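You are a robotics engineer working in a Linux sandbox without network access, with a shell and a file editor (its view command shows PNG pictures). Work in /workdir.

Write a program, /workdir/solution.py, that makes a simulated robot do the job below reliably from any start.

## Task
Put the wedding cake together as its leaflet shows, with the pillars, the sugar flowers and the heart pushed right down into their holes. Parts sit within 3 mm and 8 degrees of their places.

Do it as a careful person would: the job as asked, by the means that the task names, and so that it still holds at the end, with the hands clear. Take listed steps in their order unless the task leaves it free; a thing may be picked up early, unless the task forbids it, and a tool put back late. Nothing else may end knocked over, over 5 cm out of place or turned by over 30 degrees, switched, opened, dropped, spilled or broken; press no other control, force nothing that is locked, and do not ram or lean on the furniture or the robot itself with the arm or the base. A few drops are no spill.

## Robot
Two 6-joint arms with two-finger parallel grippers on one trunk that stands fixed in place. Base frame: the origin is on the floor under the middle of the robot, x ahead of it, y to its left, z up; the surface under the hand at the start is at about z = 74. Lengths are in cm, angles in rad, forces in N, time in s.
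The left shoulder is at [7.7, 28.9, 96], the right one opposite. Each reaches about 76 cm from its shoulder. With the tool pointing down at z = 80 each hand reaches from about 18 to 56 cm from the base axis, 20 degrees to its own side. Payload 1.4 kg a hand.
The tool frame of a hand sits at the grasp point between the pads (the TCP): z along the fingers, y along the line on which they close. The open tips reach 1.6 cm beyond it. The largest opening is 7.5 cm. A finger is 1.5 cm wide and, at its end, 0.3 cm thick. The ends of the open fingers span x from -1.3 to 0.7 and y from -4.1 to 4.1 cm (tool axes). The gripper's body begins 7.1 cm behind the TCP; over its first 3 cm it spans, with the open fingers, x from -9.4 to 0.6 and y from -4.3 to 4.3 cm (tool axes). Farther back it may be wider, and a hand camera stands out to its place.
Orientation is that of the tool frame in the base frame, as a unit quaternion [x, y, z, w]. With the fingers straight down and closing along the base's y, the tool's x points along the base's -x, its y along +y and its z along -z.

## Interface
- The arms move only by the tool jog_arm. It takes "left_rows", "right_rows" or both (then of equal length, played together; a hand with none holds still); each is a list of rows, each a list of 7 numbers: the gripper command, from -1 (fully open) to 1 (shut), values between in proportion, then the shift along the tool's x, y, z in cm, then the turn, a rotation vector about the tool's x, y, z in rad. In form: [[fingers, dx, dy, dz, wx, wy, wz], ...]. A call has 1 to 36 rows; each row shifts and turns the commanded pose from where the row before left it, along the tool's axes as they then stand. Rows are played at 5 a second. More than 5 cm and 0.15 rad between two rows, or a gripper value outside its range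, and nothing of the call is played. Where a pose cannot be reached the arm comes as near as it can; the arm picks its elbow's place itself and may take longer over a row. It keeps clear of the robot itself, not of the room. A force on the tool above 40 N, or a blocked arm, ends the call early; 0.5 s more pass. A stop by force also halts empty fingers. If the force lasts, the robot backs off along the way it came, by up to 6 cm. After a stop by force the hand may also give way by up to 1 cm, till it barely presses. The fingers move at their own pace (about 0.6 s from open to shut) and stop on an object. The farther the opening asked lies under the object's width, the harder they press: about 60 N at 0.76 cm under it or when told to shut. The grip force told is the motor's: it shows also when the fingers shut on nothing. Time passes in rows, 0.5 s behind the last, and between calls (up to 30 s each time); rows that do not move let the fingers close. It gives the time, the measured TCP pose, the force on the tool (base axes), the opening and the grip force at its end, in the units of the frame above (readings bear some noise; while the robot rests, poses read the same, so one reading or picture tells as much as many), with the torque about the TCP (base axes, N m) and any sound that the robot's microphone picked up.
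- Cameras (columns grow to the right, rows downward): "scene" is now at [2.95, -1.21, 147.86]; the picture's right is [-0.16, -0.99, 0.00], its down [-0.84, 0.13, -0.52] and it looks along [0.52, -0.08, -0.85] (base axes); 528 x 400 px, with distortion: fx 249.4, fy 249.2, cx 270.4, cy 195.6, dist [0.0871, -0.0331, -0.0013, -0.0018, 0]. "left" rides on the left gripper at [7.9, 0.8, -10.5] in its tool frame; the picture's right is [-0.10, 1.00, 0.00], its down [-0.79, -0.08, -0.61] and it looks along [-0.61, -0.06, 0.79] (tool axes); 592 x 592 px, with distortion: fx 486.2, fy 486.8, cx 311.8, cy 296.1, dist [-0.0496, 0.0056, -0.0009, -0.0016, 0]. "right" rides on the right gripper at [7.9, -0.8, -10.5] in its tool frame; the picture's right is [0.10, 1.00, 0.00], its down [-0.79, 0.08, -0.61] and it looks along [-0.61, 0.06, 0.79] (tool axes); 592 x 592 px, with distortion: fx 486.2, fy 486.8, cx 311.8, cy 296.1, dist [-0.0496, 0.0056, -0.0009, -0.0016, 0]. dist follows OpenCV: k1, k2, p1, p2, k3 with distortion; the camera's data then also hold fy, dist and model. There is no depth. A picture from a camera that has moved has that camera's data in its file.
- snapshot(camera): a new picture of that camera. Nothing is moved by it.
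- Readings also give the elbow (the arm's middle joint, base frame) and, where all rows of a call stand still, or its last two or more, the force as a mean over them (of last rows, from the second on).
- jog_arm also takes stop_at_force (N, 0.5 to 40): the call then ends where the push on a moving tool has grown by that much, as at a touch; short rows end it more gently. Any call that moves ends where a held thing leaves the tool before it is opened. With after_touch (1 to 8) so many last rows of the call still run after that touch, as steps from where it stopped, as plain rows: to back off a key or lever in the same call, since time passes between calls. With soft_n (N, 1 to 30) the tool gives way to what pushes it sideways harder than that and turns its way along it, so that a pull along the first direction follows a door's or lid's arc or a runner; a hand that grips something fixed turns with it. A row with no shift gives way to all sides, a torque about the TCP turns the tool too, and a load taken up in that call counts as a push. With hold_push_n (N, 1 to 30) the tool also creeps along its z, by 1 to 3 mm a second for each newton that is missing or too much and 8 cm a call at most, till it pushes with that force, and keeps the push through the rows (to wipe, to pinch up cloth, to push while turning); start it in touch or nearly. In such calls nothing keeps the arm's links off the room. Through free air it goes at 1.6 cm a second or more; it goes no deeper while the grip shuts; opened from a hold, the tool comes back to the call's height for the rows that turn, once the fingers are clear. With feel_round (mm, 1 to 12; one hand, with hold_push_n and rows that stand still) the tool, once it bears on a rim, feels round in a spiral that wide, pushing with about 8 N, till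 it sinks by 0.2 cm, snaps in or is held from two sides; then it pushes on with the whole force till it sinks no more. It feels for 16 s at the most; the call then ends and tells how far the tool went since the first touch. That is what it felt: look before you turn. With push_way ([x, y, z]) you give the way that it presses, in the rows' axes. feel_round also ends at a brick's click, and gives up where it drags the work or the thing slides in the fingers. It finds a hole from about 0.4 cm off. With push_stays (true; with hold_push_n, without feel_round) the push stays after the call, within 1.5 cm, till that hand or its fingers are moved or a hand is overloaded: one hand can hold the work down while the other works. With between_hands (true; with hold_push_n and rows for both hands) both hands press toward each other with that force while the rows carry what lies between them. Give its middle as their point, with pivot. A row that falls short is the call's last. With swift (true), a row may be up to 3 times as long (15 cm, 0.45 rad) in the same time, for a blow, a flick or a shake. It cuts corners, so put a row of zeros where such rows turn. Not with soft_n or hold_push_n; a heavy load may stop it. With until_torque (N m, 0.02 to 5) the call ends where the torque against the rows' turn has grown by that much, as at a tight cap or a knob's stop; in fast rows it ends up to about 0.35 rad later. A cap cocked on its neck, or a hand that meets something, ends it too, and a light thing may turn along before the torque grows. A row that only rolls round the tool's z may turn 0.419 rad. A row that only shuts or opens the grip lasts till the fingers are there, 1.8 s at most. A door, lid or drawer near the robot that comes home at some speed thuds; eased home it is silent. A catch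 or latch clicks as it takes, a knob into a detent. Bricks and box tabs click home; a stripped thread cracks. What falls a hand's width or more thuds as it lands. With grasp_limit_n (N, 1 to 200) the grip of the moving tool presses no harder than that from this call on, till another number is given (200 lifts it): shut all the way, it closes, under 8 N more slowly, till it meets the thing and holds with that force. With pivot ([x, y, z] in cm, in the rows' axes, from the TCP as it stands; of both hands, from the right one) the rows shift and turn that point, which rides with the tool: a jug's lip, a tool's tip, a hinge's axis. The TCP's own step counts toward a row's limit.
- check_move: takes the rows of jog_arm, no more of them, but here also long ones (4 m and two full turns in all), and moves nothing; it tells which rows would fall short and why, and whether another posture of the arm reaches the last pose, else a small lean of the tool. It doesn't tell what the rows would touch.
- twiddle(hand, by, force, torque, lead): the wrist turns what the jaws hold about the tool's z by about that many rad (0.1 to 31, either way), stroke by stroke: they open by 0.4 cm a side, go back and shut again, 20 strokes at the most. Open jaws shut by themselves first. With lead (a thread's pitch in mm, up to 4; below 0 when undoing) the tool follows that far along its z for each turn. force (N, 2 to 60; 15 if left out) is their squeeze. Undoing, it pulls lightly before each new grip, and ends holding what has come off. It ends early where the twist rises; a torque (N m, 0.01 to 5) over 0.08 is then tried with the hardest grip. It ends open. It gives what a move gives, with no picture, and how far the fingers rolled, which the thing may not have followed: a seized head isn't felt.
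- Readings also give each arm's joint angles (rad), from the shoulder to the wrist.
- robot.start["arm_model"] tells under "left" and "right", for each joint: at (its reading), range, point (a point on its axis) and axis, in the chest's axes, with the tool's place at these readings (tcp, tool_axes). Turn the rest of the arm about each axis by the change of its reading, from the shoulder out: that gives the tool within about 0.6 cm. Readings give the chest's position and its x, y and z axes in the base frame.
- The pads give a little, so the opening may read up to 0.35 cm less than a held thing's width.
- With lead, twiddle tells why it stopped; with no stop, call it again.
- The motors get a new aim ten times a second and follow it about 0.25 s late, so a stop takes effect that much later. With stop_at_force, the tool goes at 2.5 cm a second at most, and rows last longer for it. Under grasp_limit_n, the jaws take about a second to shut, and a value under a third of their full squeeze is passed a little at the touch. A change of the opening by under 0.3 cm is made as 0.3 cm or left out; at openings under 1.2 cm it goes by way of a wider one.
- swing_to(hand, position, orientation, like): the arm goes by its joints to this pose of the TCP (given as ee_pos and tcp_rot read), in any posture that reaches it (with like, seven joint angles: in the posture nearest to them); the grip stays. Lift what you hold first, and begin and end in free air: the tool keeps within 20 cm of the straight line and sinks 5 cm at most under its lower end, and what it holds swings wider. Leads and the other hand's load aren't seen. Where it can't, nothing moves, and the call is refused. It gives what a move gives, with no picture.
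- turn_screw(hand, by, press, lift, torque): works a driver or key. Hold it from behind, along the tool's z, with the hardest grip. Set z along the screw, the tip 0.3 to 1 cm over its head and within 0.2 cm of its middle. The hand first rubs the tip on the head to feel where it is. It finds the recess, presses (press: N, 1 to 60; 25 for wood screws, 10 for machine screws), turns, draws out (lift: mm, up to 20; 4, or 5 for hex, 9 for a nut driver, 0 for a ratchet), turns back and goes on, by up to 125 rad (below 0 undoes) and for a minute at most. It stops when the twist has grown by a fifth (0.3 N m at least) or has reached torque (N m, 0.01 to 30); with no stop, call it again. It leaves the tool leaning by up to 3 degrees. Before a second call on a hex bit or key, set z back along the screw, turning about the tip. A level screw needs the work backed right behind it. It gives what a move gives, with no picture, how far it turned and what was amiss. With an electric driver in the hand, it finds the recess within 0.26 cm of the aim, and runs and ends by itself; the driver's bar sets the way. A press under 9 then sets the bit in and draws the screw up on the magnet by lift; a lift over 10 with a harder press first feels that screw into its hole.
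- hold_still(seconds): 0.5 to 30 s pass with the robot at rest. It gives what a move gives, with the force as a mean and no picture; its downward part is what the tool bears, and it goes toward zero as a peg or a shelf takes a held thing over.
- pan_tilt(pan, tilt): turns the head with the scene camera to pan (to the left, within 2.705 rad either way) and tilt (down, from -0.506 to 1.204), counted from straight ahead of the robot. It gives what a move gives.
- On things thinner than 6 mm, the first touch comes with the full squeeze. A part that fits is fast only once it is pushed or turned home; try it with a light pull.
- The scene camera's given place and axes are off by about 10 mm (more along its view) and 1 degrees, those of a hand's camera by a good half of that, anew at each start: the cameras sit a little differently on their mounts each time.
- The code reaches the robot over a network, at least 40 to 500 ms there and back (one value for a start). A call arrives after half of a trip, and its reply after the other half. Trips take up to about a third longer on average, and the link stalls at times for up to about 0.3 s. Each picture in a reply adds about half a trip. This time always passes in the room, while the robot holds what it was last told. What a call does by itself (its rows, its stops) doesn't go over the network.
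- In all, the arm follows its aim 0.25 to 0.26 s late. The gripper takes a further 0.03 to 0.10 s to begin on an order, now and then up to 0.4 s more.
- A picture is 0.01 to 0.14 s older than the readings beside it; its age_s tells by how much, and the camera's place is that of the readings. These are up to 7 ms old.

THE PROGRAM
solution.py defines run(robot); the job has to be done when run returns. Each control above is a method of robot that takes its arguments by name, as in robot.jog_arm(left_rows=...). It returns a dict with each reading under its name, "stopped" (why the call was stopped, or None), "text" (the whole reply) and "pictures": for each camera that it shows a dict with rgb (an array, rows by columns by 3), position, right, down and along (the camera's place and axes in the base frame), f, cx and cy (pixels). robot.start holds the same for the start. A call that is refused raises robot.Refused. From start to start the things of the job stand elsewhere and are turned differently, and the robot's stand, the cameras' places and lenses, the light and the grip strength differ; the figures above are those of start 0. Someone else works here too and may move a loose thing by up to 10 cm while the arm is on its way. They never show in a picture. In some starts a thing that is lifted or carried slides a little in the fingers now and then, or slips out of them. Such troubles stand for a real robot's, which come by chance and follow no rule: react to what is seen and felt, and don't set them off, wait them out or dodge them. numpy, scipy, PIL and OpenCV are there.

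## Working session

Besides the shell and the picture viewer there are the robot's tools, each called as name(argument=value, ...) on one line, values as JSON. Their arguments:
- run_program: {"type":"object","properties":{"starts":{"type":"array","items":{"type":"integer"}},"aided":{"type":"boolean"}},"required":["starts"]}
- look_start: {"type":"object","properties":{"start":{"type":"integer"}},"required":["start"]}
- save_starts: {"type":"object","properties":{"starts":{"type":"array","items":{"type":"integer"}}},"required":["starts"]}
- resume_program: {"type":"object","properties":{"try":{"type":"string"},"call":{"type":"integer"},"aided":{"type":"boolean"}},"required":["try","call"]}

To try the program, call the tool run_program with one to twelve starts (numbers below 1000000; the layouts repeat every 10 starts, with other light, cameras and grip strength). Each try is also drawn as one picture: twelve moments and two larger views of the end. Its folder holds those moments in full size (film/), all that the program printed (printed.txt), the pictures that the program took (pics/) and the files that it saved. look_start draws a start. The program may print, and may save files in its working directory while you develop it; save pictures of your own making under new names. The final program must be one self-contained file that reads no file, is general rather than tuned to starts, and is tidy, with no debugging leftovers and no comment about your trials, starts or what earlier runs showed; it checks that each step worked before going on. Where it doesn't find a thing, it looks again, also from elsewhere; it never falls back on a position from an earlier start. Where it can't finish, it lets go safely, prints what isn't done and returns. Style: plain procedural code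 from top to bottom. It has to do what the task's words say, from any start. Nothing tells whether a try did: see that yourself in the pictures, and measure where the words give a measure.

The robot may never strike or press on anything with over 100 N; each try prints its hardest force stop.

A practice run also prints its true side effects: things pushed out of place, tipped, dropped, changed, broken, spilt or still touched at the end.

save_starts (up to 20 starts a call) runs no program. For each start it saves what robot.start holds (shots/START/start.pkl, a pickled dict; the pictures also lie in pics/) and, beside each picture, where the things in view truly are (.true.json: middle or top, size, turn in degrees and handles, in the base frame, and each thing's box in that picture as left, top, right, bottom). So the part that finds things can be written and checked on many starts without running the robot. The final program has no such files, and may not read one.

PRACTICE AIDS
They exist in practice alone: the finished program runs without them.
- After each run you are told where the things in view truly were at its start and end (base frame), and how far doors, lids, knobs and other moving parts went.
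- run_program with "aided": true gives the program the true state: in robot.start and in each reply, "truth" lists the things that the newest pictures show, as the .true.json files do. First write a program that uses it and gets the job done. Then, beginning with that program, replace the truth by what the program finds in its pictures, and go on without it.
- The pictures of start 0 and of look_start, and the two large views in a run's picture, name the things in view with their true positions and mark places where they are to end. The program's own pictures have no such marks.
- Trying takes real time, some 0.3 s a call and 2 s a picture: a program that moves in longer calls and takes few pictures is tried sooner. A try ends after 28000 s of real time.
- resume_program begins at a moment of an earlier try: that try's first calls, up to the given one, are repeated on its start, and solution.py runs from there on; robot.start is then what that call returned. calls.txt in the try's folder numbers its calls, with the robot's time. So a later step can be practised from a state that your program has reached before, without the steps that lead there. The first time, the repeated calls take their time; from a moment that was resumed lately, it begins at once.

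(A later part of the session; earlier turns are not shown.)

run_program(starts=[3], aided=true)

```text
start 3: the program ran to its end; ended at 13 s after 22 calls; force stops 0; side effects: none; picture: runs/003_start3/film.png
truly, at the start (base frame, cm): bottom cake tier middle [45.5, -5.0, 78.1], turned -90.0 degrees; middle cake tier middle [50.0, 17.9, 78.7], turned -71.0 degrees; top cake tier middle [31.9, 24.1, 76.6], turned -147.0 degrees; cake pillar middle [37.3, 36.9, 80.7], turned -97.0 degrees; pillar collar middle [62.3, 21.3, 74.8], turned -114.0 degrees; cake pillar middle [43.2, 36.2, 80.7], turned -97.0 degrees; pillar collar middle [32.2, 10.3, 74.8], turned 9.0 degrees; cake pillar middle [49.2, 35.6, 80.7], turned -97.0 degrees; pillar collar middle [29.9, 35.9, 74.8], turned 8.0 degrees; sugar rose middle [49.6, -43.0, 76.2], turned 149.0 degrees; sugar rose middle [50.2, -24.1, 76.2], turned -104.0 degrees; sugar rose middle [28.6, -50.0, 75.0], turned -96.0 degrees; sugar rose middle [27.5, 4.6, 76.2], turned -7.0 degrees; sugar rose middle [32.9, -42.2, 76.1], turned 58.0 degrees; sugar rose middle [43.8, -28.0, 77.0], turned -90.0 degrees; sugar rosebud middle [28.7, -4.0, 76.1], turned -23.0 degrees
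truly, at the end (base frame, cm): bottom cake tier middle [45.5, -5.0, 78.1], turned -90.0 degrees; middle cake tier middle [50.0, 17.9, 78.7], turned -71.0 degrees; top cake tier middle [31.9, 24.1, 76.6], turned -147.0 degrees; cake pillar middle [37.3, 36.9, 80.7], turned -97.0 degrees; pillar collar middle [62.3, 21.3, 74.8], turned -114.0 degrees; cake pillar middle [43.2, 36.2, 80.7], turned -97.0 degrees; pillar collar middle [32.2, 10.3, 74.8], turned 9.0 degrees; cake pillar middle [49.2, 35.6, 80.7], turned -97.0 degrees; pillar collar middle [29.9, 35.9, 74.8], turned 8.0 degrees; sugar rose middle [49.6, -43.0, 76.2], turned 149.0 degrees; sugar rose middle [50.2, -24.1, 76.2], turned -104.0 degrees; sugar rose middle [28.6, -50.0, 75.0], turned -96.0 degrees; sugar rose middle [27.5, 4.6, 76.2], turned -7.0 degrees; sugar rose middle [32.9, -42.2, 76.1], turned 58.0 degrees; sugar rose middle [43.8, -28.0, 77.0], turned -90.0 degrees; sugar rosebud middle [28.7, -4.0, 76.1], turned -23.0 degrees
.0, 0.001, 0.003]
left_force: [-0.7, -0.6, -0.2]
left_torque: [0.05, -0.01, 0.0]
left_finger_gap: 7.5
left_grip_force: 0.1
left_joint angles: [0.539, 0.264, 0.0, 1.496, 1.379, 1.576, 0.527]
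left_elbow: [13.6, 25.42, 121.5]
right_ee_pos: [46.59, -23.71, 93.51]
right_tcp_rot: [-0.014, 0.982, 0.007, 0.187]
right_force: [-1.7, -0.3, -1.5]
right_torque: [-0.02, 0.03, 0.03]
right_finger_gap: 7.5
right_grip_force: 0.1
right_joint angles: [0.157, 0.36, 0.0, 1.58, 0.827, 1.611, 0.12]
right_elbow: [17.1, -28.2, 120.72]
right joints allow a turn about the tool's z of: [1.92, -2.269]
chest position: [0.0, 0.01, 96.01]
chest axes: [[1.0, 0.0, 0.0], [0.0, 1.0, -0.0001], [0.0, 0.0001, 1.0]]
head pan, tilt: [-0.112, 1.066] ['stopped', 'text', 'time_s', 'left_ee_pos', 'left_tcp_rot', 'left_force', 'left_torque', 'left_finger_gap', 'left_grip_force', 'left_joint angles', 'left_elbow', 'right_ee_pos', 'right_tcp_rot', 'right_force', 'right_torque', 'right_finger_gap', 'right_grip_force', 'right_joint angles', 'right_elbow', "right joints allow a turn about the tool's z of", 'chest position', 'chest axes', 'head pan, tilt', 'truth', 'pictures'] []
taken ['stopped', 'text', 'taken', 'truth', 'pictures']
every row is in reach
[46, -33, 88] time_s: 12.6
left_ee_pos: [30.89, 12.58, 98.75]
left_tcp_rot: [0.007, 1.0, 0.001, 0.003]
left_force: [0.5, 0.3, 0.0]
left_torque: [-0.02, 0.02, 0.02]
left_finger_gap: 7.5
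left_grip_force: 0.1
left_joint angles: [0.539, 0.264, 0.0, 1.496, 1.379, 1.576, 0.527]
left_elbow: [13.6, 25.42, 121.5]
right_ee_pos: [45.74, -33.0, 88.1]
right_tcp_rot: [0.011, 0.982, -0.008, 0.19]
right_force: [1.7, -0.7, 0.6]
right_torque: [0.0, 0.07, -0.03]
right_finger_gap: 7.5
right_grip_force: 0.1
right_joint angles: [-0.073, 0.36, 0.0, 1.803, 0.597, 1.562, -0.051]
right_elbow: [17.3, -30.81, 120.7]
right joints allow a turn about the tool's z of: [2.094, -1.92]
chest position: [0.0, -0.0, 96.01]
chest axes: [[1.0, 0.0, 0.0], [0.0, 1.0, 0.0], [0.0, 0.0, 1.0]]
head pan, tilt: [-0.112, 1.066] ['stopped', 'text', 'time_s', 'left_ee_pos', 'left_tcp_rot', 'left_force', 'left_torque', 'left_finger_gap', 'left_grip_force', 'left_joint angles', 'left_elbow', 'right_ee_pos', 'right_tcp_rot', 'right_force', 'right_torque', 'right_finger_gap', 'right_grip_force', 'right_joint angles', 'right_elbow', "right joints allow a turn about the tool's z of", 'chest position', 'chest axes', 'head pan, tilt', 'truth', 'pictures'] []
taken ['stopped', 'text', 'taken', 'truth', 'pictures']
```

```bash
cd /workdir; ls runs/003_start3 runs/003_start3/pics; head -40 runs/003_start3/printed.txt; grep -E "^\[|right_ee_pos|right_tcp_rot|reach|short" runs/003_start3/printed.txt | cut -c1-200; cat runs/003_start3/calls.txt | cut -c1-150
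```

```text
runs/003_start3:
calls.txt
film
film.png
pics
printed.txt
solution.py

runs/003_start3/pics:
000_left.json
000_left.png
000_right.json
000_right.png
000_scene.json
000_scene.png
003_right.json
003_right.png
006_right.json
006_right.png
010_right.json
010_right.png
013_right.json
013_right.png
016_right.json
016_right.png
020_right.json
020_right.png
023_right.json
023_right.png
024_scene.json
024_scene.png
['Refused', '__class__', '__delattr__', '__dict__', '__dir__', '__doc__', '__eq__', '__firstlineno__', '__format__', '__ge__', '__getattr__', '__getattribute__', '__getstate__', '__gt__', '__hash__', '__init__', '__init_subclass__', '__le__', '__lt__', '__module__', '__ne__', '__new__', '__reduce__', '__reduce_ex__', '__repr__', '__setattr__', '__sizeof__', '__static_attributes__', '__str__', '__subclasshook__', '__weakref__', '_answer', '_n', 'start']
{'name': 'bottom cake tier', 'centre': [45.5, -5.0, 78.1], 'size': [24.0, 24.0, 8.2], 'yaw': -90.0, 'tilt': 0, 'foot_top_z': [74.0, 82.2]}
{'name': 'middle cake tier', 'centre': [50.0, 17.9, 78.7], 'size': [13.8, 13.8, 9.5], 'yaw': -71.0, 'tilt': 0, 'foot_top_z': [74.0, 83.5]}
{'name': 'top cake tier', 'centre': [31.9, 24.1, 76.6], 'size': [5.5, 5.5, 5.2], 'yaw': -147.0, 'tilt': 0, 'foot_top_z': [74.0, 79.2]}
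{'name': 'cake pillar', 'centre': [37.3, 36.9, 80.7], 'size': [1.6, 1.6, 12.5], 'yaw': -97.0, 'tilt': 0, 'foot_top_z': [74.5, 87.0]}
{'name': 'pillar collar', 'centre': [62.3, 21.3, 74.8], 'size': [2.7, 2.7, 1.6], 'yaw': -114.0, 'tilt': 0, 'foot_top_z': [74.0, 75.6]}
{'name': 'cake pillar', 'centre': [43.2, 36.2, 80.7], 'size': [1.6, 1.6, 12.5], 'yaw': -97.0, 'tilt': 0, 'foot_top_z': [74.5, 87.0]}
{'name': 'pillar collar', 'centre': [32.2, 10.3, 74.8], 'size': [2.7, 2.7, 1.6], 'yaw': 9.0, 'tilt': 0, 'foot_top_z': [74.0, 75.6]}
{'name': 'cake pillar', 'centre': [49.2, 35.6, 80.7], 'size': [1.6, 1.6, 12.5], 'yaw': -97.0, 'tilt': 0, 'foot_top_z': [74.5, 87.0]}
{'name': 'pillar collar', 'centre': [29.9, 35.9, 74.8], 'size': [2.7, 2.7, 1.6], 'yaw': 8.0, 'tilt': 0, 'foot_top_z': [74.0, 75.6]}
{'name': 'sugar rose', 'centre': [49.6, -43.0, 76.2], 'size': [2.8, 2.7, 4.4], 'yaw': 149.0, 'tilt': 1, 'foot_top_z': [74.0, 78.5]}
{'name': 'sugar rose', 'centre': [50.2, -24.1, 76.2], 'size': [2.8, 2.7, 4.4], 'yaw': -104.0, 'tilt': 2, 'foot_top_z': [73.9, 78.5]}
{'name': 'sugar rose', 'centre': [28.6, -50.0, 75.0], 'size': [2.8, 2.7, 4.4], 'yaw': -96.0, 'tilt': 69, 'foot_top_z': [72.5, 77.4]}
{'name': 'sugar rose', 'centre': [27.5, 4.6, 76.2], 'size': [2.8, 2.7, 4.4], 'yaw': -7.0, 'tilt': 0, 'foot_top_z': [74.0, 78.4]}
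{'name': 'sugar rose', 'centre': [32.9, -42.2, 76.1], 'size': [2.8, 2.7, 4.4], 'yaw': 58.0, 'tilt': 140, 'foot_top_z': [73.2, 79.1]}
{'name': 'sugar rose', 'centre': [43.8, -28.0, 77.0], 'size': [2.8, 2.7, 4.4], 'yaw': -90.0, 'tilt': 0, 'foot_top_z': [74.8, 79.2]}
{'name': 'sugar rosebud', 'centre': [28.7, -4.0, 76.1], 'size': [2.4, 2.3, 4.1], 'yaw': -23.0, 'tilt': 2, 'foot_top_z': [74.0, 78.2]}
every row is in reach
[35, -33, 100] time_s: 1.9
left_ee_pos: [30.89, 12.58, 98.75]
left_tcp_rot: [0.007, 1.0, 0.001, 0.003]
left_force: [-0.6, 0.4, -0.6]
left_torque: [0.0, 0.0, -0.01]
left_finger_gap: 7.5
left_grip_force: 0.1
left_joint angles: [0.539, 0.264, 0.0, 1.496, 1.379, 1.576, 0.527]
left_elbow: [13.6, 25.42, 121.5]
right_ee_pos: [34.75, -32.95, 100.04]
right_tcp_rot: [-0.012, 0.982, 0.005, 0.189]
right_force: [3.0, -0.8, 2.2]
right_torque: [0.05, 0.05, 0.05]
right_finger_gap: 7.5
right_grip_force: 0.0
right_joint angles: [-0.115, -0.115, 0.0, 1.855, 1.025, 1.515, -0.127]
right_elbow: [5.01, -29.91, 122.19]
right joints allow a turn about the tool's z of: [2.269, -2.094]
chest position: [0.0, -0.0, 96.01]
chest axes: [[1.0, 0.0, 0.0], [0.0, 1.0, 0.0], [0.0, 0.0, 1.0]]
head pan, tilt: [-0.112, 1.066] ['stopped', 'text', 'time_s', 'left_ee_pos', 'left_tcp_rot', 'left_force', 'left_torque', 'left_finger_gap', 'left_grip_force', 'left_joint angles', 'left_elbow', 'right_ee_pos', 'right_tcp_rot', 'right_force', 'right_torque', 'right_finger_gap', 'right_grip_force', 'right_joint angles', 'right_elbow', "right joints allow a turn about the tool's z of", 'chest position', 'chest axes', 'head pan, tilt', 'truth', 'pictures'] []
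taken ['stopped', 'text', 'taken', 'truth', 'pictures']
['Refused', '__class__', '__delattr__', '__dict__', '__dir__', '__doc__', '__eq__', '__firstlineno__', '__format__', '__ge__', '__getattr__', '__getattribute__', '__getstate__', '__gt__', '__hash__', 
every row is in reach
[35, -33, 100] time_s: 1.9
right_ee_pos: [34.75, -32.95, 100.04]
right_tcp_rot: [-0.012, 0.982, 0.005, 0.189]
head pan, tilt: [-0.112, 1.066] ['stopped', 'text', 'time_s', 'left_ee_pos', 'left_tcp_rot', 'left_force', 'left_torque', 'left_finger_gap', 'left_grip_force', 'left_joint angles', 'left_elbow', 'righ
every row is in reach
[45, -33, 104] time_s: 3.5
right_ee_pos: [45.22, -33.12, 104.25]
right_tcp_rot: [-0.003, 0.977, 0.002, 0.213]
head pan, tilt: [-0.112, 1.066] ['stopped', 'text', 'time_s', 'left_ee_pos', 'left_tcp_rot', 'left_force', 'left_torque', 'left_finger_gap', 'left_grip_force', 'left_joint angles', 'left_elbow', 'righ
every row is in reach
[50, -24, 104] time_s: 5.2
right_ee_pos: [49.9, -23.95, 104.26]
right_tcp_rot: [-0.01, 0.978, 0.008, 0.207]
head pan, tilt: [-0.112, 1.066] ['stopped', 'text', 'time_s', 'left_ee_pos', 'left_tcp_rot', 'left_force', 'left_torque', 'left_finger_gap', 'left_grip_force', 'left_joint angles', 'left_elbow', 'righ
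every row is in reach
[50, -42, 104] time_s: 7.2
right_ee_pos: [50.03, -42.31, 104.33]
right_tcp_rot: [0.012, 0.979, -0.012, 0.205]
head pan, tilt: [-0.112, 1.066] ['stopped', 'text', 'time_s', 'left_ee_pos', 'left_tcp_rot', 'left_force', 'left_torque', 'left_finger_gap', 'left_grip_force', 'left_joint angles', 'left_elbow', 'righ
every row is in reach
[47, -42, 94] time_s: 8.9
right_ee_pos: [46.29, -41.82, 93.08]
right_tcp_rot: [0.004, 0.986, 0.003, 0.168]
head pan, tilt: [-0.112, 1.066] ['stopped', 'text', 'time_s', 'left_ee_pos', 'left_tcp_rot', 'left_force', 'left_torque', 'left_finger_gap', 'left_grip_force', 'left_joint angles', 'left_elbow', 'righ
every row is in reach
[47, -24, 94] time_s: 10.9
right_ee_pos: [46.59, -23.71, 93.51]
right_tcp_rot: [-0.014, 0.982, 0.007, 0.187]
head pan, tilt: [-0.112, 1.066] ['stopped', 'text', 'time_s', 'left_ee_pos', 'left_tcp_rot', 'left_force', 'left_torque', 'left_finger_gap', 'left_grip_force', 'left_joint angles', 'left_elbow', 'righ
every row is in reach
[46, -33, 88] time_s: 12.6
right_ee_pos: [45.74, -33.0, 88.1]
right_tcp_rot: [0.011, 0.982, -0.008, 0.19]
head pan, tilt: [-0.112, 1.066] ['stopped', 'text', 'time_s', 'left_ee_pos', 'left_tcp_rot', 'left_force', 'left_torque', 'left_finger_gap', 'left_grip_force', 'left_joint angles', 'left_elbow', 'righ
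1 0.1 s check_move
2 1.9 s jog_arm
3 2.0 s snapshot
4 2.1 s check_move
5 3.5 s jog_arm
6 3.6 s snapshot
7 3.8 s check_move
8 5.2 s jog_arm
9 5.3 s snapshot
10 5.5 s check_move
11 7.2 s jog_arm
12 7.3 s snapshot
13 7.5 s check_move
14 8.9 s jog_arm
15 9.0 s snapshot
16 9.1 s check_move
17 10.9 s jog_arm
18 11.0 s snapshot
19 11.2 s check_move
20 12.6 s jog_arm
21 12.7 s snapshot
22 12.8 s snapshot
```

```bash
cd /workdir; python3 -c "
import cv2,numpy as np
ims=[cv2.imread(f'runs/003_start3/pics/{n}_right.png')[::-1,::-1] for n in ['003','006','010','013','016','020']]
cv2.imwrite('v/a.png',np.vstack([np.hstack(ims[:3]),np.hstack(ims[3:])]))"
```

```text
(no output)
```

View /workdir/v/a.png

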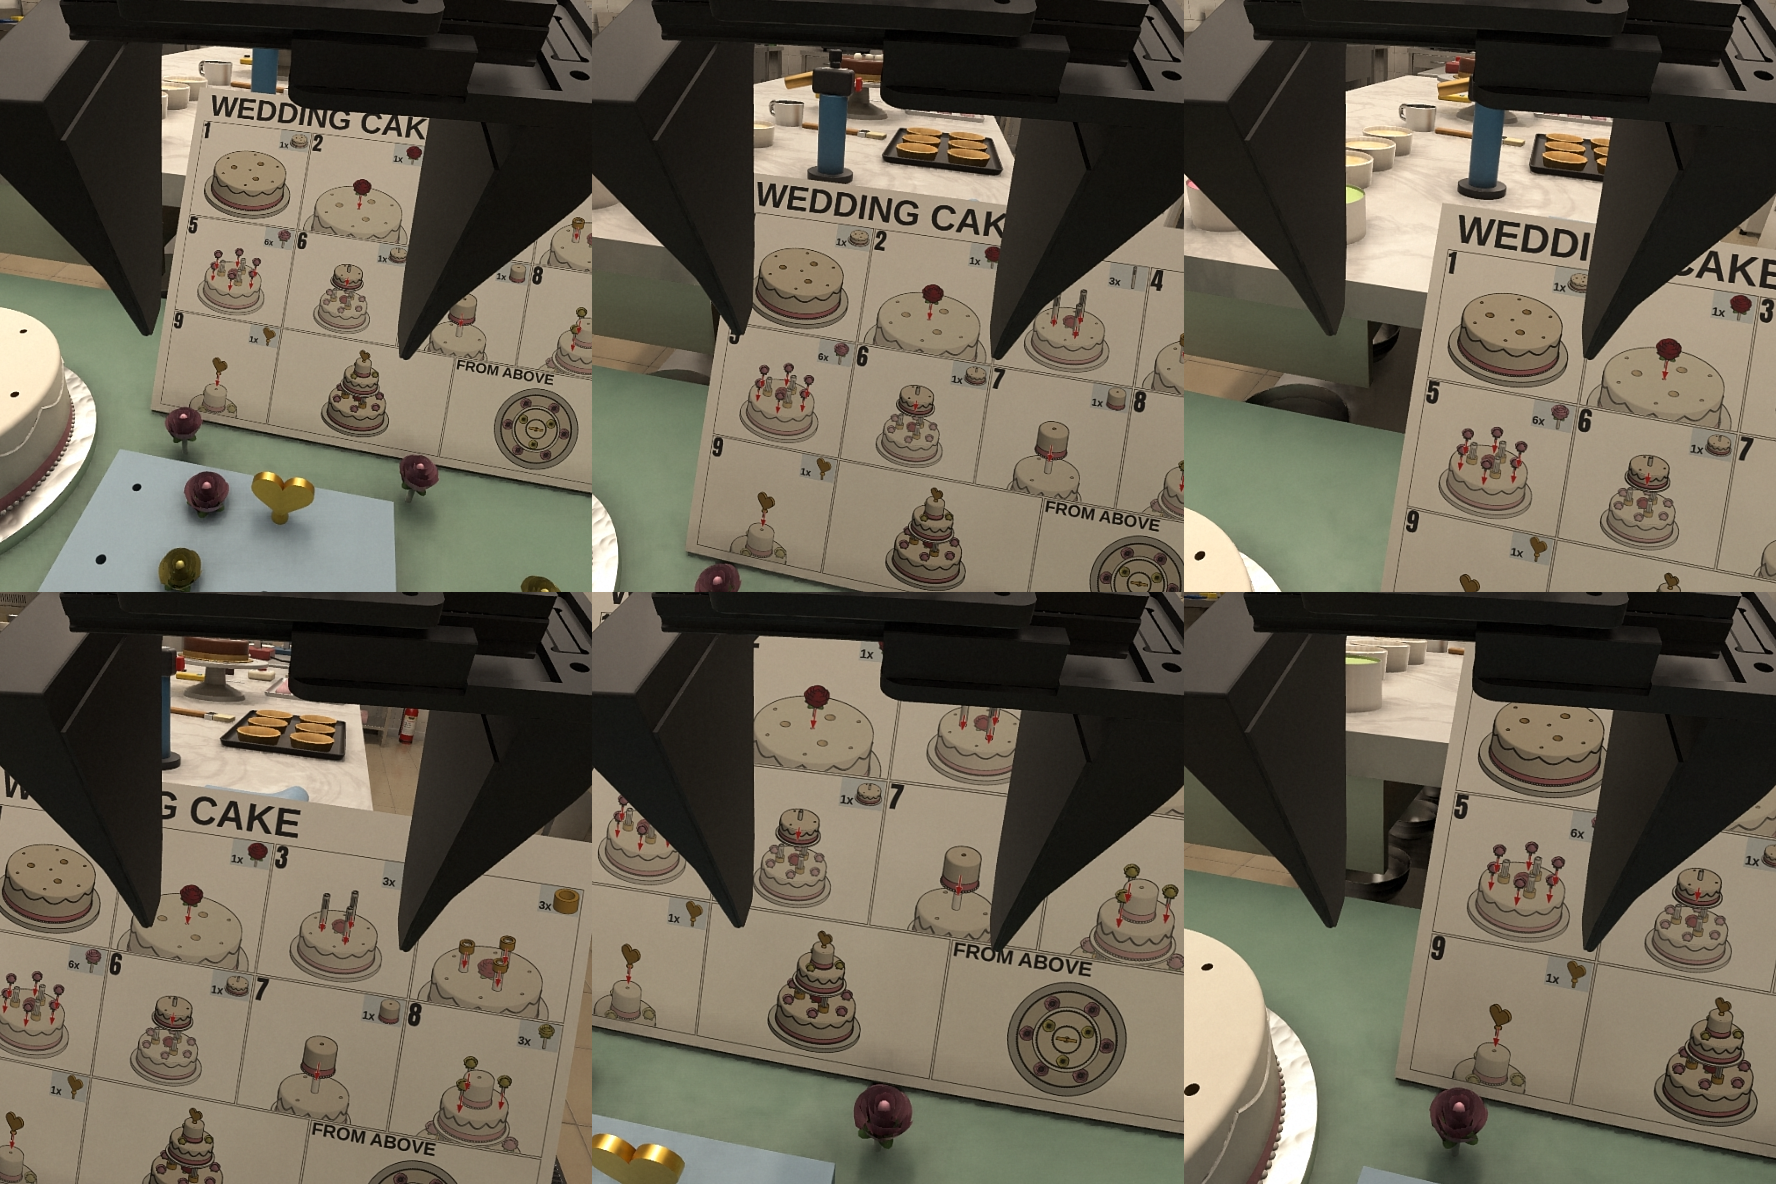

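```bash
cd /workdir; cat > solution.py <<'E'
import numpy as np, pickle
from scipy.spatial.transform import Rotation as Ro
def pose(r,h): return np.array(r[h+'_ee_pos']), Ro.from_quat(r[h+'_tcp_rot']).as_matrix()
def rows_to(p0,R0,p1,R1,g,step=3.0,rs=0.12):
    w=Ro.from_matrix(R0.T@R1).as_rotvec()
    n=int(max(1,np.ceil(np.linalg.norm(p1-p0)/step),np.ceil(np.linalg.norm(w)/rs)))
    out=[];R=R0
    for i in range(n):
        out.append([g,*(R.T@(p1-p0)/n),*(w/n)]); R=R@Ro.from_rotvec(w/n).as_matrix()
    return [[float(x) for x in r] for r in out]
def run(robot):
    r=robot.start
    D=np.diag([-1.,1,-1])
    P={h:pose(r,h) for h in ('left','right')}
    f=open('log.txt','w')
    def go(h,p1,R1,g=-1,snap=True):
        p,R=P[h]
        rows=rows_to(p,R,np.array(p1,float),R1,g)
        r=robot.jog_arm(**{h+'_rows':rows}); P[h]=np.array(p1,float),R1
        print(h,p1,r[h+'_ee_pos'],r['stopped'],file=f)
        if snap:
            s=robot.snapshot(camera=h)
            for t in s['truth']: 
                if t['name'] not in seen: seen.add(t['name']); print(t,file=f)
    seen=set()
    Y=lambda a:Ro.from_euler('y',-a).as_matrix()@D
    go('right',[35,-33,100],Y(.9),snap=False)
    go('right',[52,-43,88],Y(.9))
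    go('right',[54,-43,85],Y(.9))
    go('right',[53,-33,86],Y(.9))
    go('right',[54,-22,86],Y(.9))
    go('right',[55,-22,95],Y(.9))
    go('right',[55,-33,95],Y(.9))
    go('right',[56,-44,95],Y(.9))
    go('right',[56,-44,103],Y(.9))
    go('right',[56,-33,103],Y(.9))
    go('right',[44,-31,86],Y(.3))
    go('right',[39,-31,82],Y(.0))
    go('right',[30,-45,82],Y(.0))
    go('right',[27,-48,80],Y(-.3))
    go('right',[30,-30,95],Y(0),snap=False)
    go('left',[30,30,100],Y(0),snap=False)
    go('right',[45,-5,95],Y(-.4))
    go('right',[26,4,82],Y(0))
    go('right',[30,-30,95],Y(0),snap=False)
    go('left',[48,18,90],Y(0))
    go('left',[42,18,84],Y(.5))
    go('left',[31,24,85],Y(0))
    go('left',[30,10,80],Y(0))
    go('left',[30,15,95],Y(0),snap=False)
    go('left',[33,36,92],Y(0.3))
    robot.snapshot(camera='scene')
    f.close()
E
```

```text
(no output)
```

run_program(starts=[3], aided=true)

```text
start 3: the program ran to its end; ended at 46 s after 46 calls; force stops 0; side effects: none; picture: runs/004_start3/film.png
truly, at the start (base frame, cm): bottom cake tier middle [45.5, -5.0, 78.1], turned -90.0 degrees; middle cake tier middle [50.0, 17.9, 78.7], turned -71.0 degrees; top cake tier middle [31.9, 24.1, 76.6], turned -147.0 degrees; cake pillar middle [37.3, 36.9, 80.7], turned -97.0 degrees; pillar collar middle [62.3, 21.3, 74.8], turned -114.0 degrees; cake pillar middle [43.2, 36.2, 80.7], turned -97.0 degrees; pillar collar middle [32.2, 10.3, 74.8], turned 9.0 degrees; cake pillar middle [49.2, 35.6, 80.7], turned -97.0 degrees; pillar collar middle [29.9, 35.9, 74.8], turned 8.0 degrees; sugar rose middle [49.6, -43.0, 76.2], turned 149.0 degrees; sugar rose middle [50.2, -24.1, 76.2], turned -104.0 degrees; sugar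 rose middle [28.6, -50.0, 75.0], turned -96.0 degrees; sugar rose middle [27.5, 4.6, 76.2], turned -7.0 degrees; sugar rose middle [32.9, -42.2, 76.1], turned 58.0 degrees; sugar rose middle [43.8, -28.0, 77.0], turned -90.0 degrees; sugar rosebud middle [28.7, -4.0, 76.1], turned -23.0 degrees
truly, at the end (base frame, cm): bottom cake tier middle [45.5, -5.0, 78.1], turned -90.0 degrees; middle cake tier middle [50.0, 17.9, 78.7], turned -71.0 degrees; top cake tier middle [31.9, 24.1, 76.6], turned -147.0 degrees; cake pillar middle [37.3, 36.9, 80.7], turned -97.0 degrees; pillar collar middle [62.3, 21.3, 74.8], turned -114.0 degrees; cake pillar middle [43.2, 36.2, 80.7], turned -97.0 degrees; pillar collar middle [32.2, 10.3, 74.8], turned 9.0 degrees; cake pillar middle [49.2, 35.6, 80.7], turned -97.0 degrees; pillar collar middle [29.9, 35.9, 74.8], turned 8.0 degrees; sugar rose middle [49.6, -43.0, 76.2], turned 149.0 degrees; sugar rose middle [50.2, -24.1, 76.2], turned -104.0 degrees; sugar rose middle [27.5, 4.6, 76.2], turned -7.0 degrees; sugar rose middle [43.8, -28.0, 77.0], turned -90.0 degrees; sugar rosebud middle [28.7, -4.0, 76.1], turned -23.0 degrees; sugar rosebud middle [38.3, -28.0, 76.8], turned -52.0 degrees; large sugar rose middle [27.0, -46.7, 75.8], turned -26.0 degrees
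```

```bash
cd /workdir; ls runs/004_start3 runs/004_start3/pics | grep -v json | tr '\n' ' '; cat runs/004_start3/log.txt; python3 -c "
import cv2,numpy as np,glob
fs=sorted(glob.glob('runs/004_start3/pics/*.png'))[3:]
ims=[cv2.imread(f)[::-1,::-1] for f in fs]
cv2.imwrite('v/a.png',np.vstack([np.hstack(ims[0:3]),np.hstack(ims[3:6]),np.hstack(ims[6:9])]))
cv2.imwrite('v/b.png',np.vstack([np.hstack(ims[9:12]),np.hstack(ims[12:15]),np.hstack(ims[15:18])]))
"
```

```text
runs/004_start3: calls.txt film film.png log.txt pics printed.txt solution.py  runs/004_start3/pics: 000_left.png 000_right.png 000_scene.png 003_right.png 006_right.png 008_right.png 010_right.png 012_right.png 015_right.png 017_right.png 019_right.png 021_right.png 024_right.png 026_right.png 028_right.png 030_right.png 035_right.png 038_right.png 041_left.png 044_left.png 046_left.png 048_left.png 052_left.png 053_scene.png right [35, -33, 100] [34.75, -32.91, 100.09] None
right [52, -43, 88] [50.97, -42.61, 87.6] None
{'name': 'bottom cake tier', 'centre': [45.5, -5.0, 78.1], 'size': [24.0, 24.0, 8.2], 'yaw': -90.0, 'tilt': 0, 'foot_top_z': [74.0, 82.2]}
{'name': 'middle cake tier', 'centre': [50.0, 17.9, 78.7], 'size': [13.8, 13.8, 9.5], 'yaw': -71.0, 'tilt': 0, 'foot_top_z': [74.0, 83.5]}
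{'name': 'top cake tier', 'centre': [31.9, 24.1, 76.6], 'size': [5.5, 5.5, 5.2], 'yaw': -147.0, 'tilt': 0, 'foot_top_z': [74.0, 79.2]}
{'name': 'cake pillar', 'centre': [37.3, 36.9, 80.7], 'size': [1.6, 1.6, 12.5], 'yaw': -97.0, 'tilt': 0, 'foot_top_z': [74.5, 87.0]}
{'name': 'pillar collar', 'centre': [62.3, 21.3, 74.8], 'size': [2.7, 2.7, 1.6], 'yaw': -114.0, 'tilt': 0, 'foot_top_z': [74.0, 75.6]}
{'name': 'sugar rose', 'centre': [49.6, -43.0, 76.2], 'size': [2.8, 2.7, 4.4], 'yaw': 149.0, 'tilt': 1, 'foot_top_z': [74.0, 78.5]}
{'name': 'sugar rosebud', 'centre': [28.7, -4.0, 76.1], 'size': [2.4, 2.3, 4.1], 'yaw': -23.0, 'tilt': 2, 'foot_top_z': [74.0, 78.2]}
right [54, -43, 85] [52.86, -42.87, 84.69] None
right [53, -33, 86] [53.0, -32.77, 85.28] None
right [54, -22, 86] [54.06, -21.81, 86.83] None
right [55, -22, 95] [55.41, -21.8, 94.39] None
right [55, -33, 95] [54.98, -33.13, 94.07] None
right [56, -44, 95] [55.94, -44.27, 95.23] None
right [56, -44, 103] [56.66, -44.36, 101.89] None
right [56, -33, 103] [56.14, -32.84, 102.07] None
right [44, -31, 86] [44.8, -31.14, 86.75] None
right [39, -31, 82] [39.16, -31.0, 82.01] None
right [30, -45, 82] [30.12, -44.59, 81.64] None
right [27, -48, 80] [27.47, -47.54, 79.81] None
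right [30, -30, 95] [30.2, -30.32, 94.39] None
left [30, 30, 100] [30.6, 29.94, 99.72] None
right [45, -5, 95] [37.74, -17.44, 95.0] None
right [26, 4, 82] [21.23, -7.98, 78.95] None
right [30, -30, 95] [22.89, -22.5, 84.42] None
left [48, 18, 90] [48.47, 18.31, 90.32] None
left [42, 18, 84] [40.54, 18.44, 82.93] None
left [31, 24, 85] [31.4, 23.99, 84.53] None
left [30, 10, 80] [29.61, 10.53, 80.3] None
left [30, 15, 95] [30.52, 14.84, 94.3] None
left [33, 36, 92] [32.68, 35.97, 91.84] None
```

View /workdir/v/a.png

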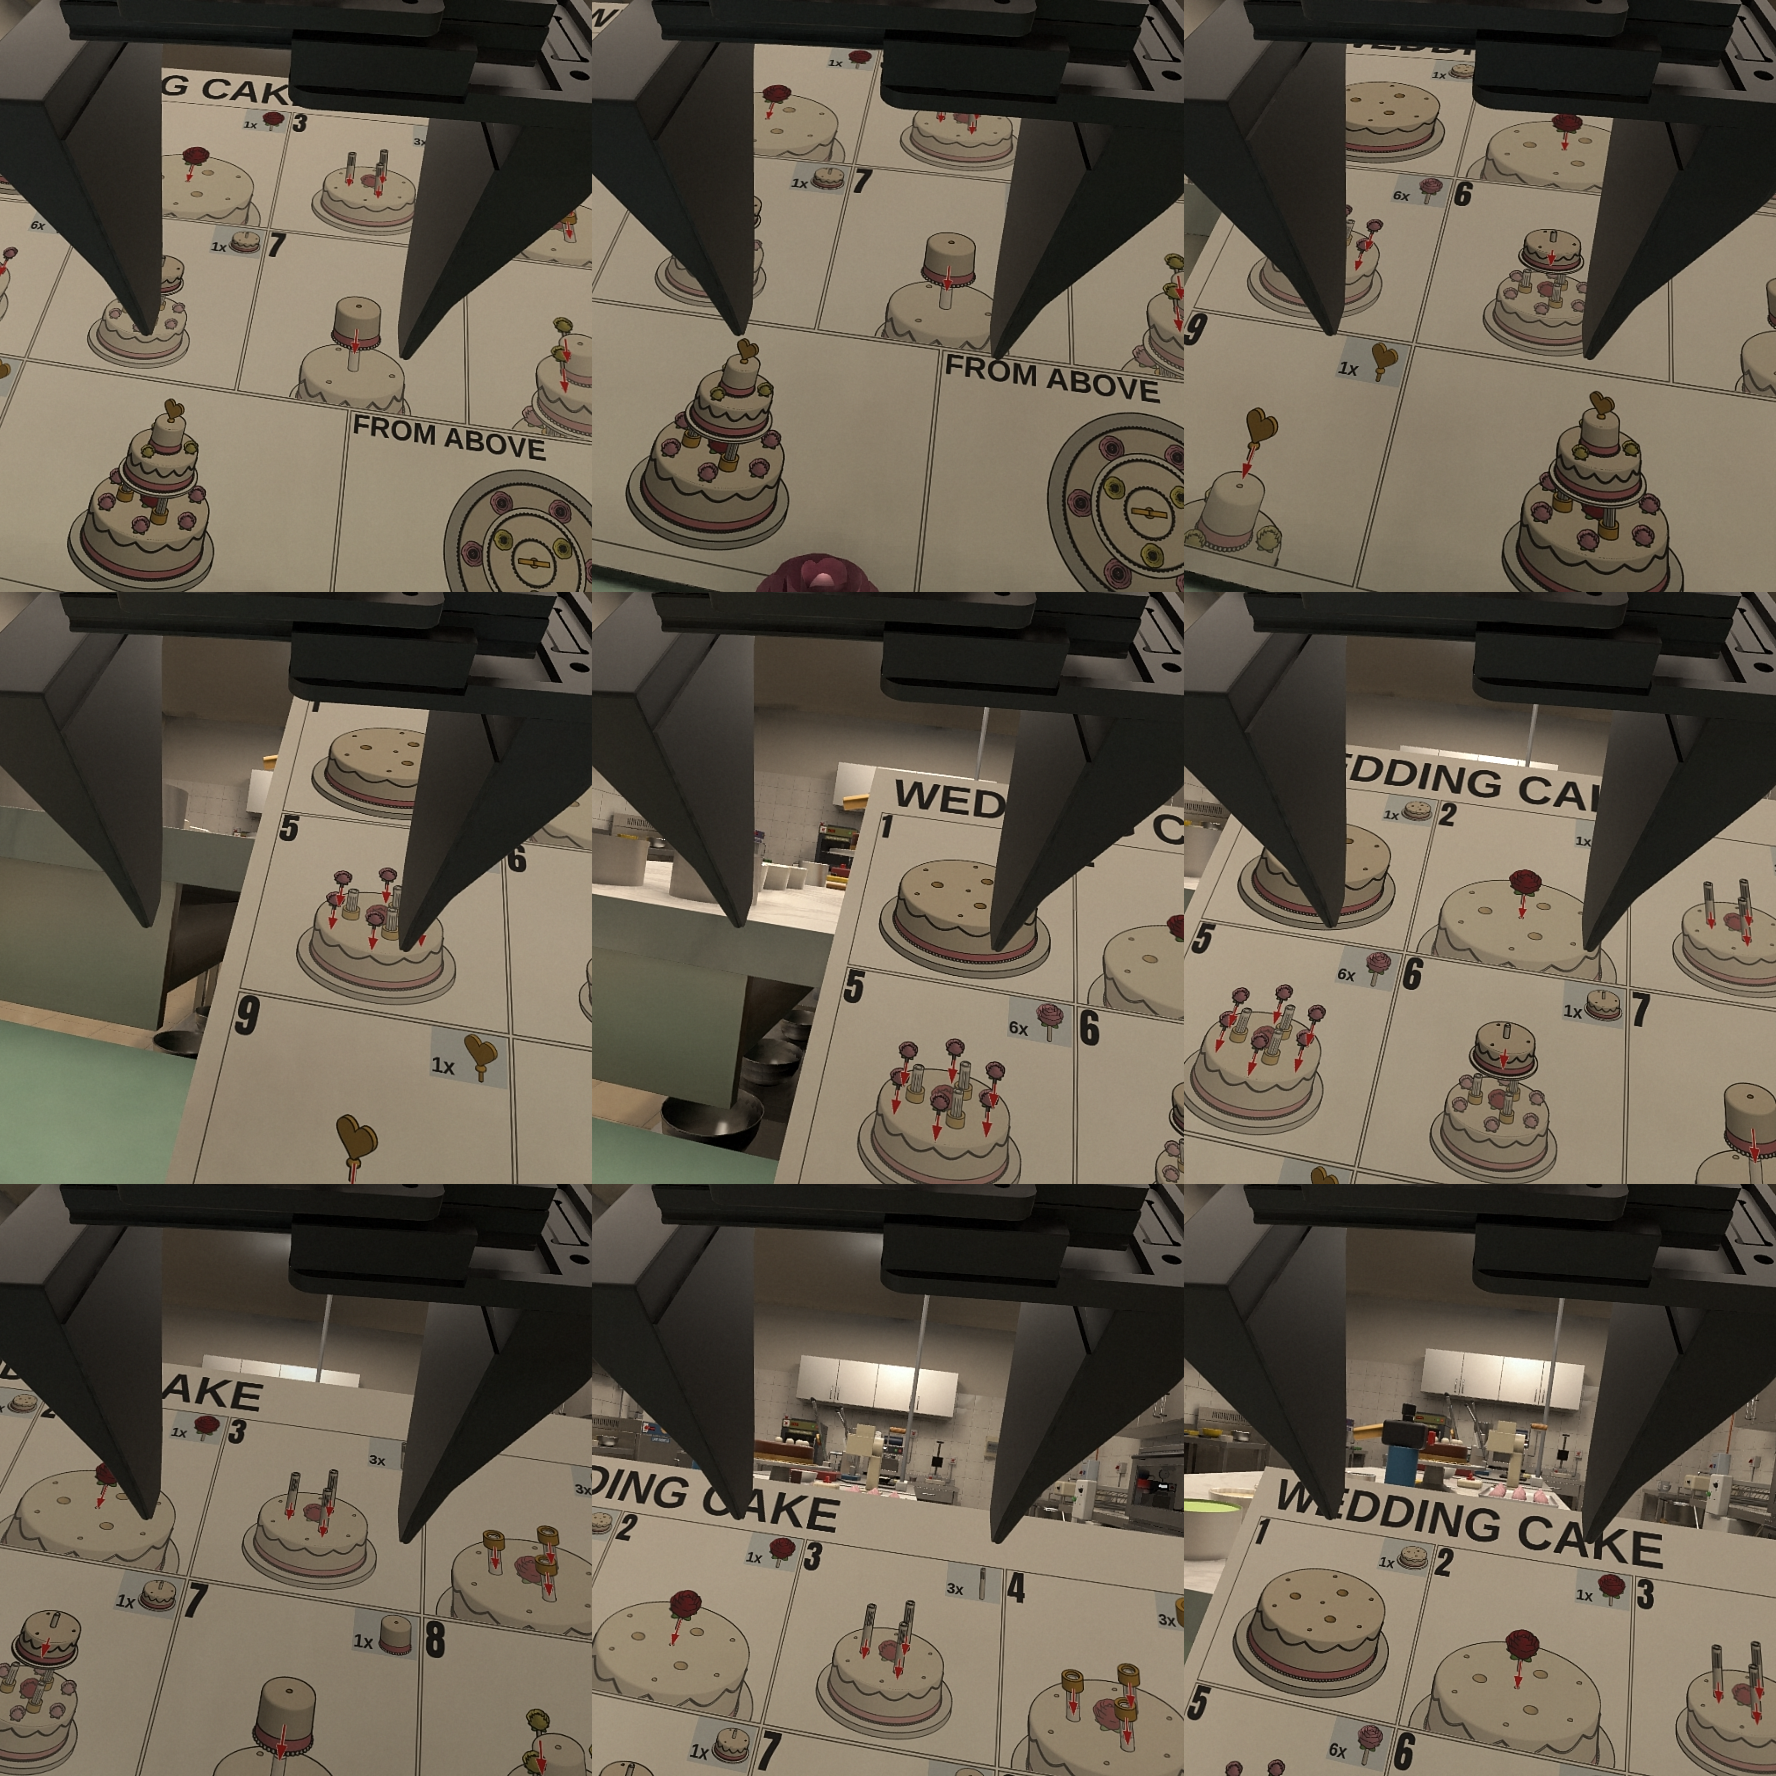

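View /workdir/v/b.png

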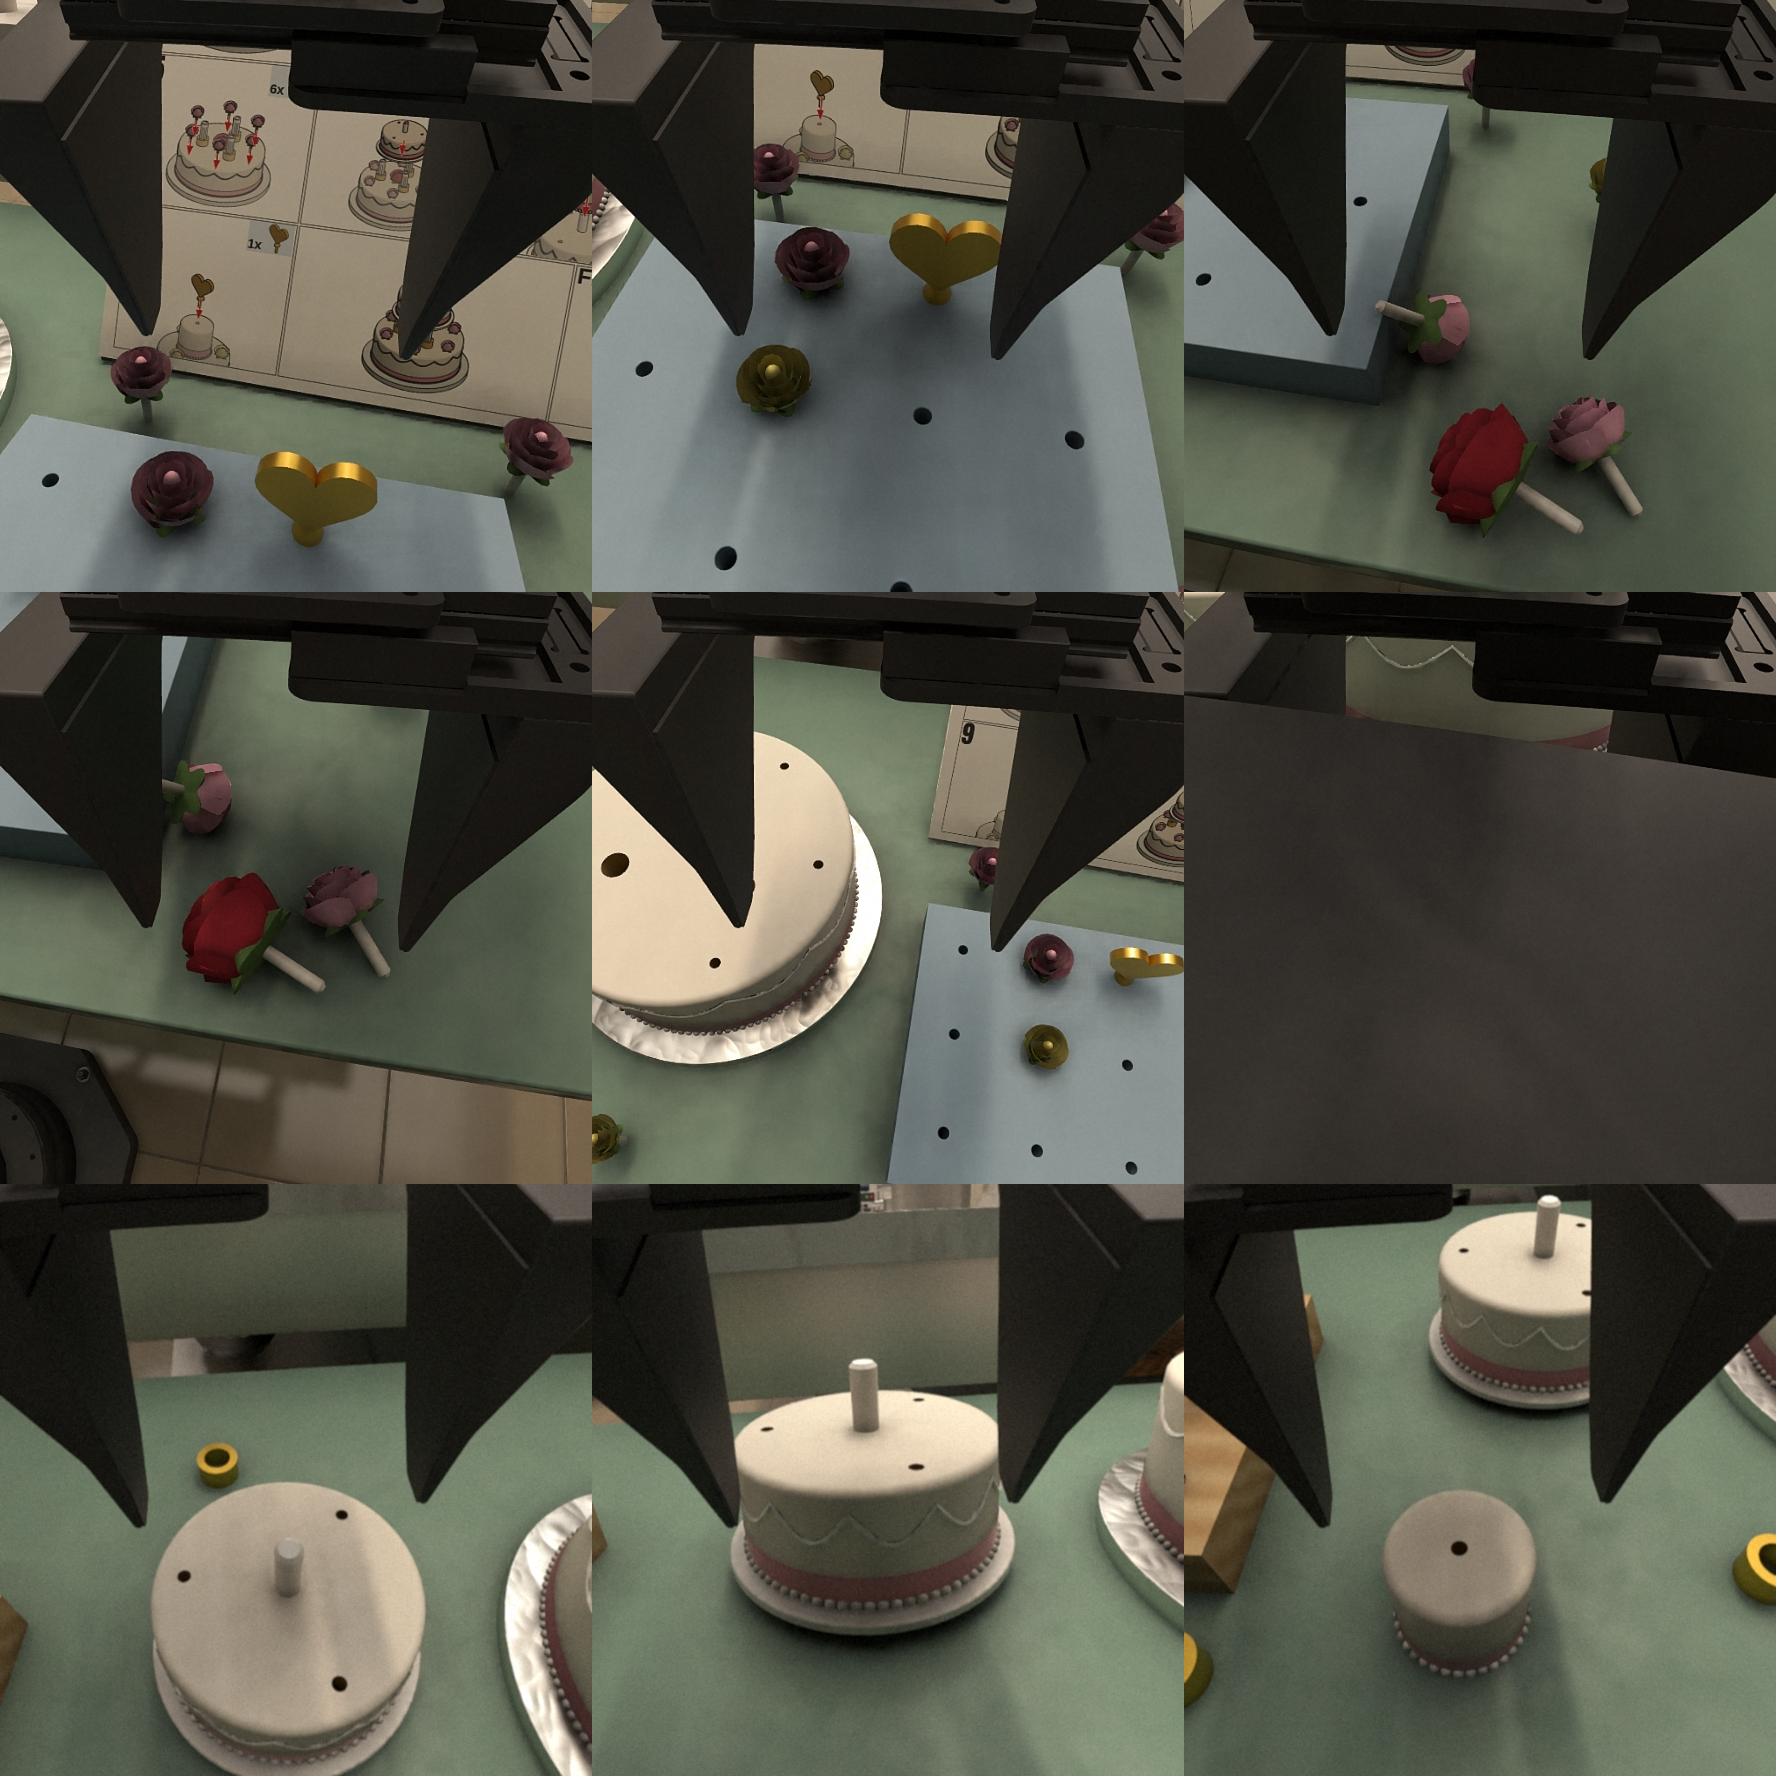

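View /workdir/runs/004_start3/film.png

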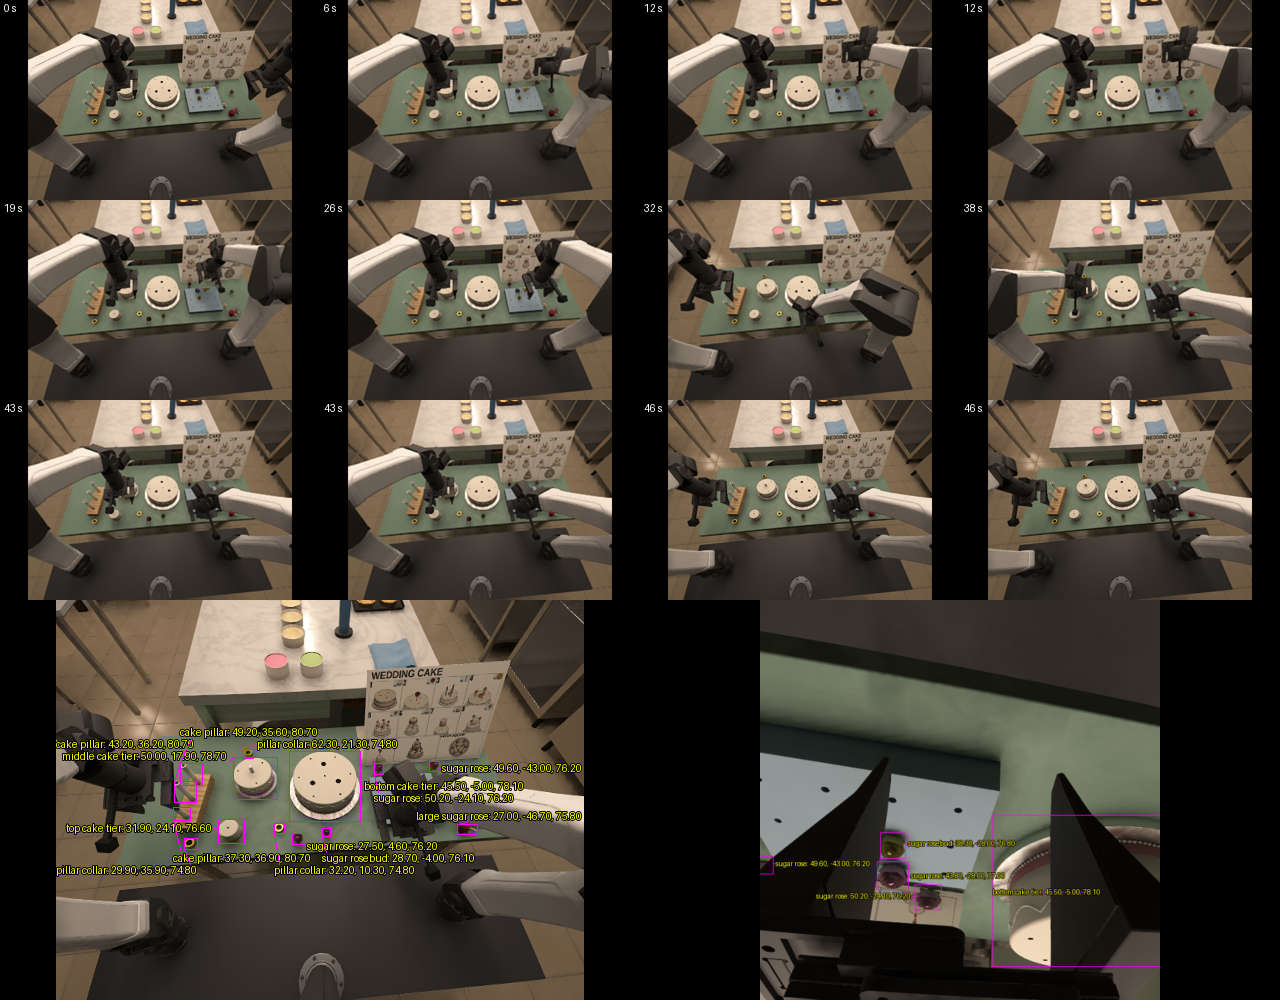

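```bash
cd /workdir; python3 -c "
import cv2,numpy as np,glob
a=[cv2.imread(f'runs/004_start3/pics/{n}_left.png')[::-1,::-1] for n in ['048','052']]
b=cv2.imread('runs/003_start3/pics/016_right.png')[::-1,::-1][330:530,380:580]
b=cv2.resize(b,(592,592),interpolation=cv2.INTER_CUBIC)
cv2.imwrite('v/a.png',np.hstack(a+[b]))
"; ls runs/004_start3/film
```

```text
00_0s.png
01_6s.png
02_12s.png
03_12s.png
04_19s.png
05_26s.png
06_32s.png
07_38s.png
08_43s.png
09_43s.png
10_46s.png
11_46s.png
```

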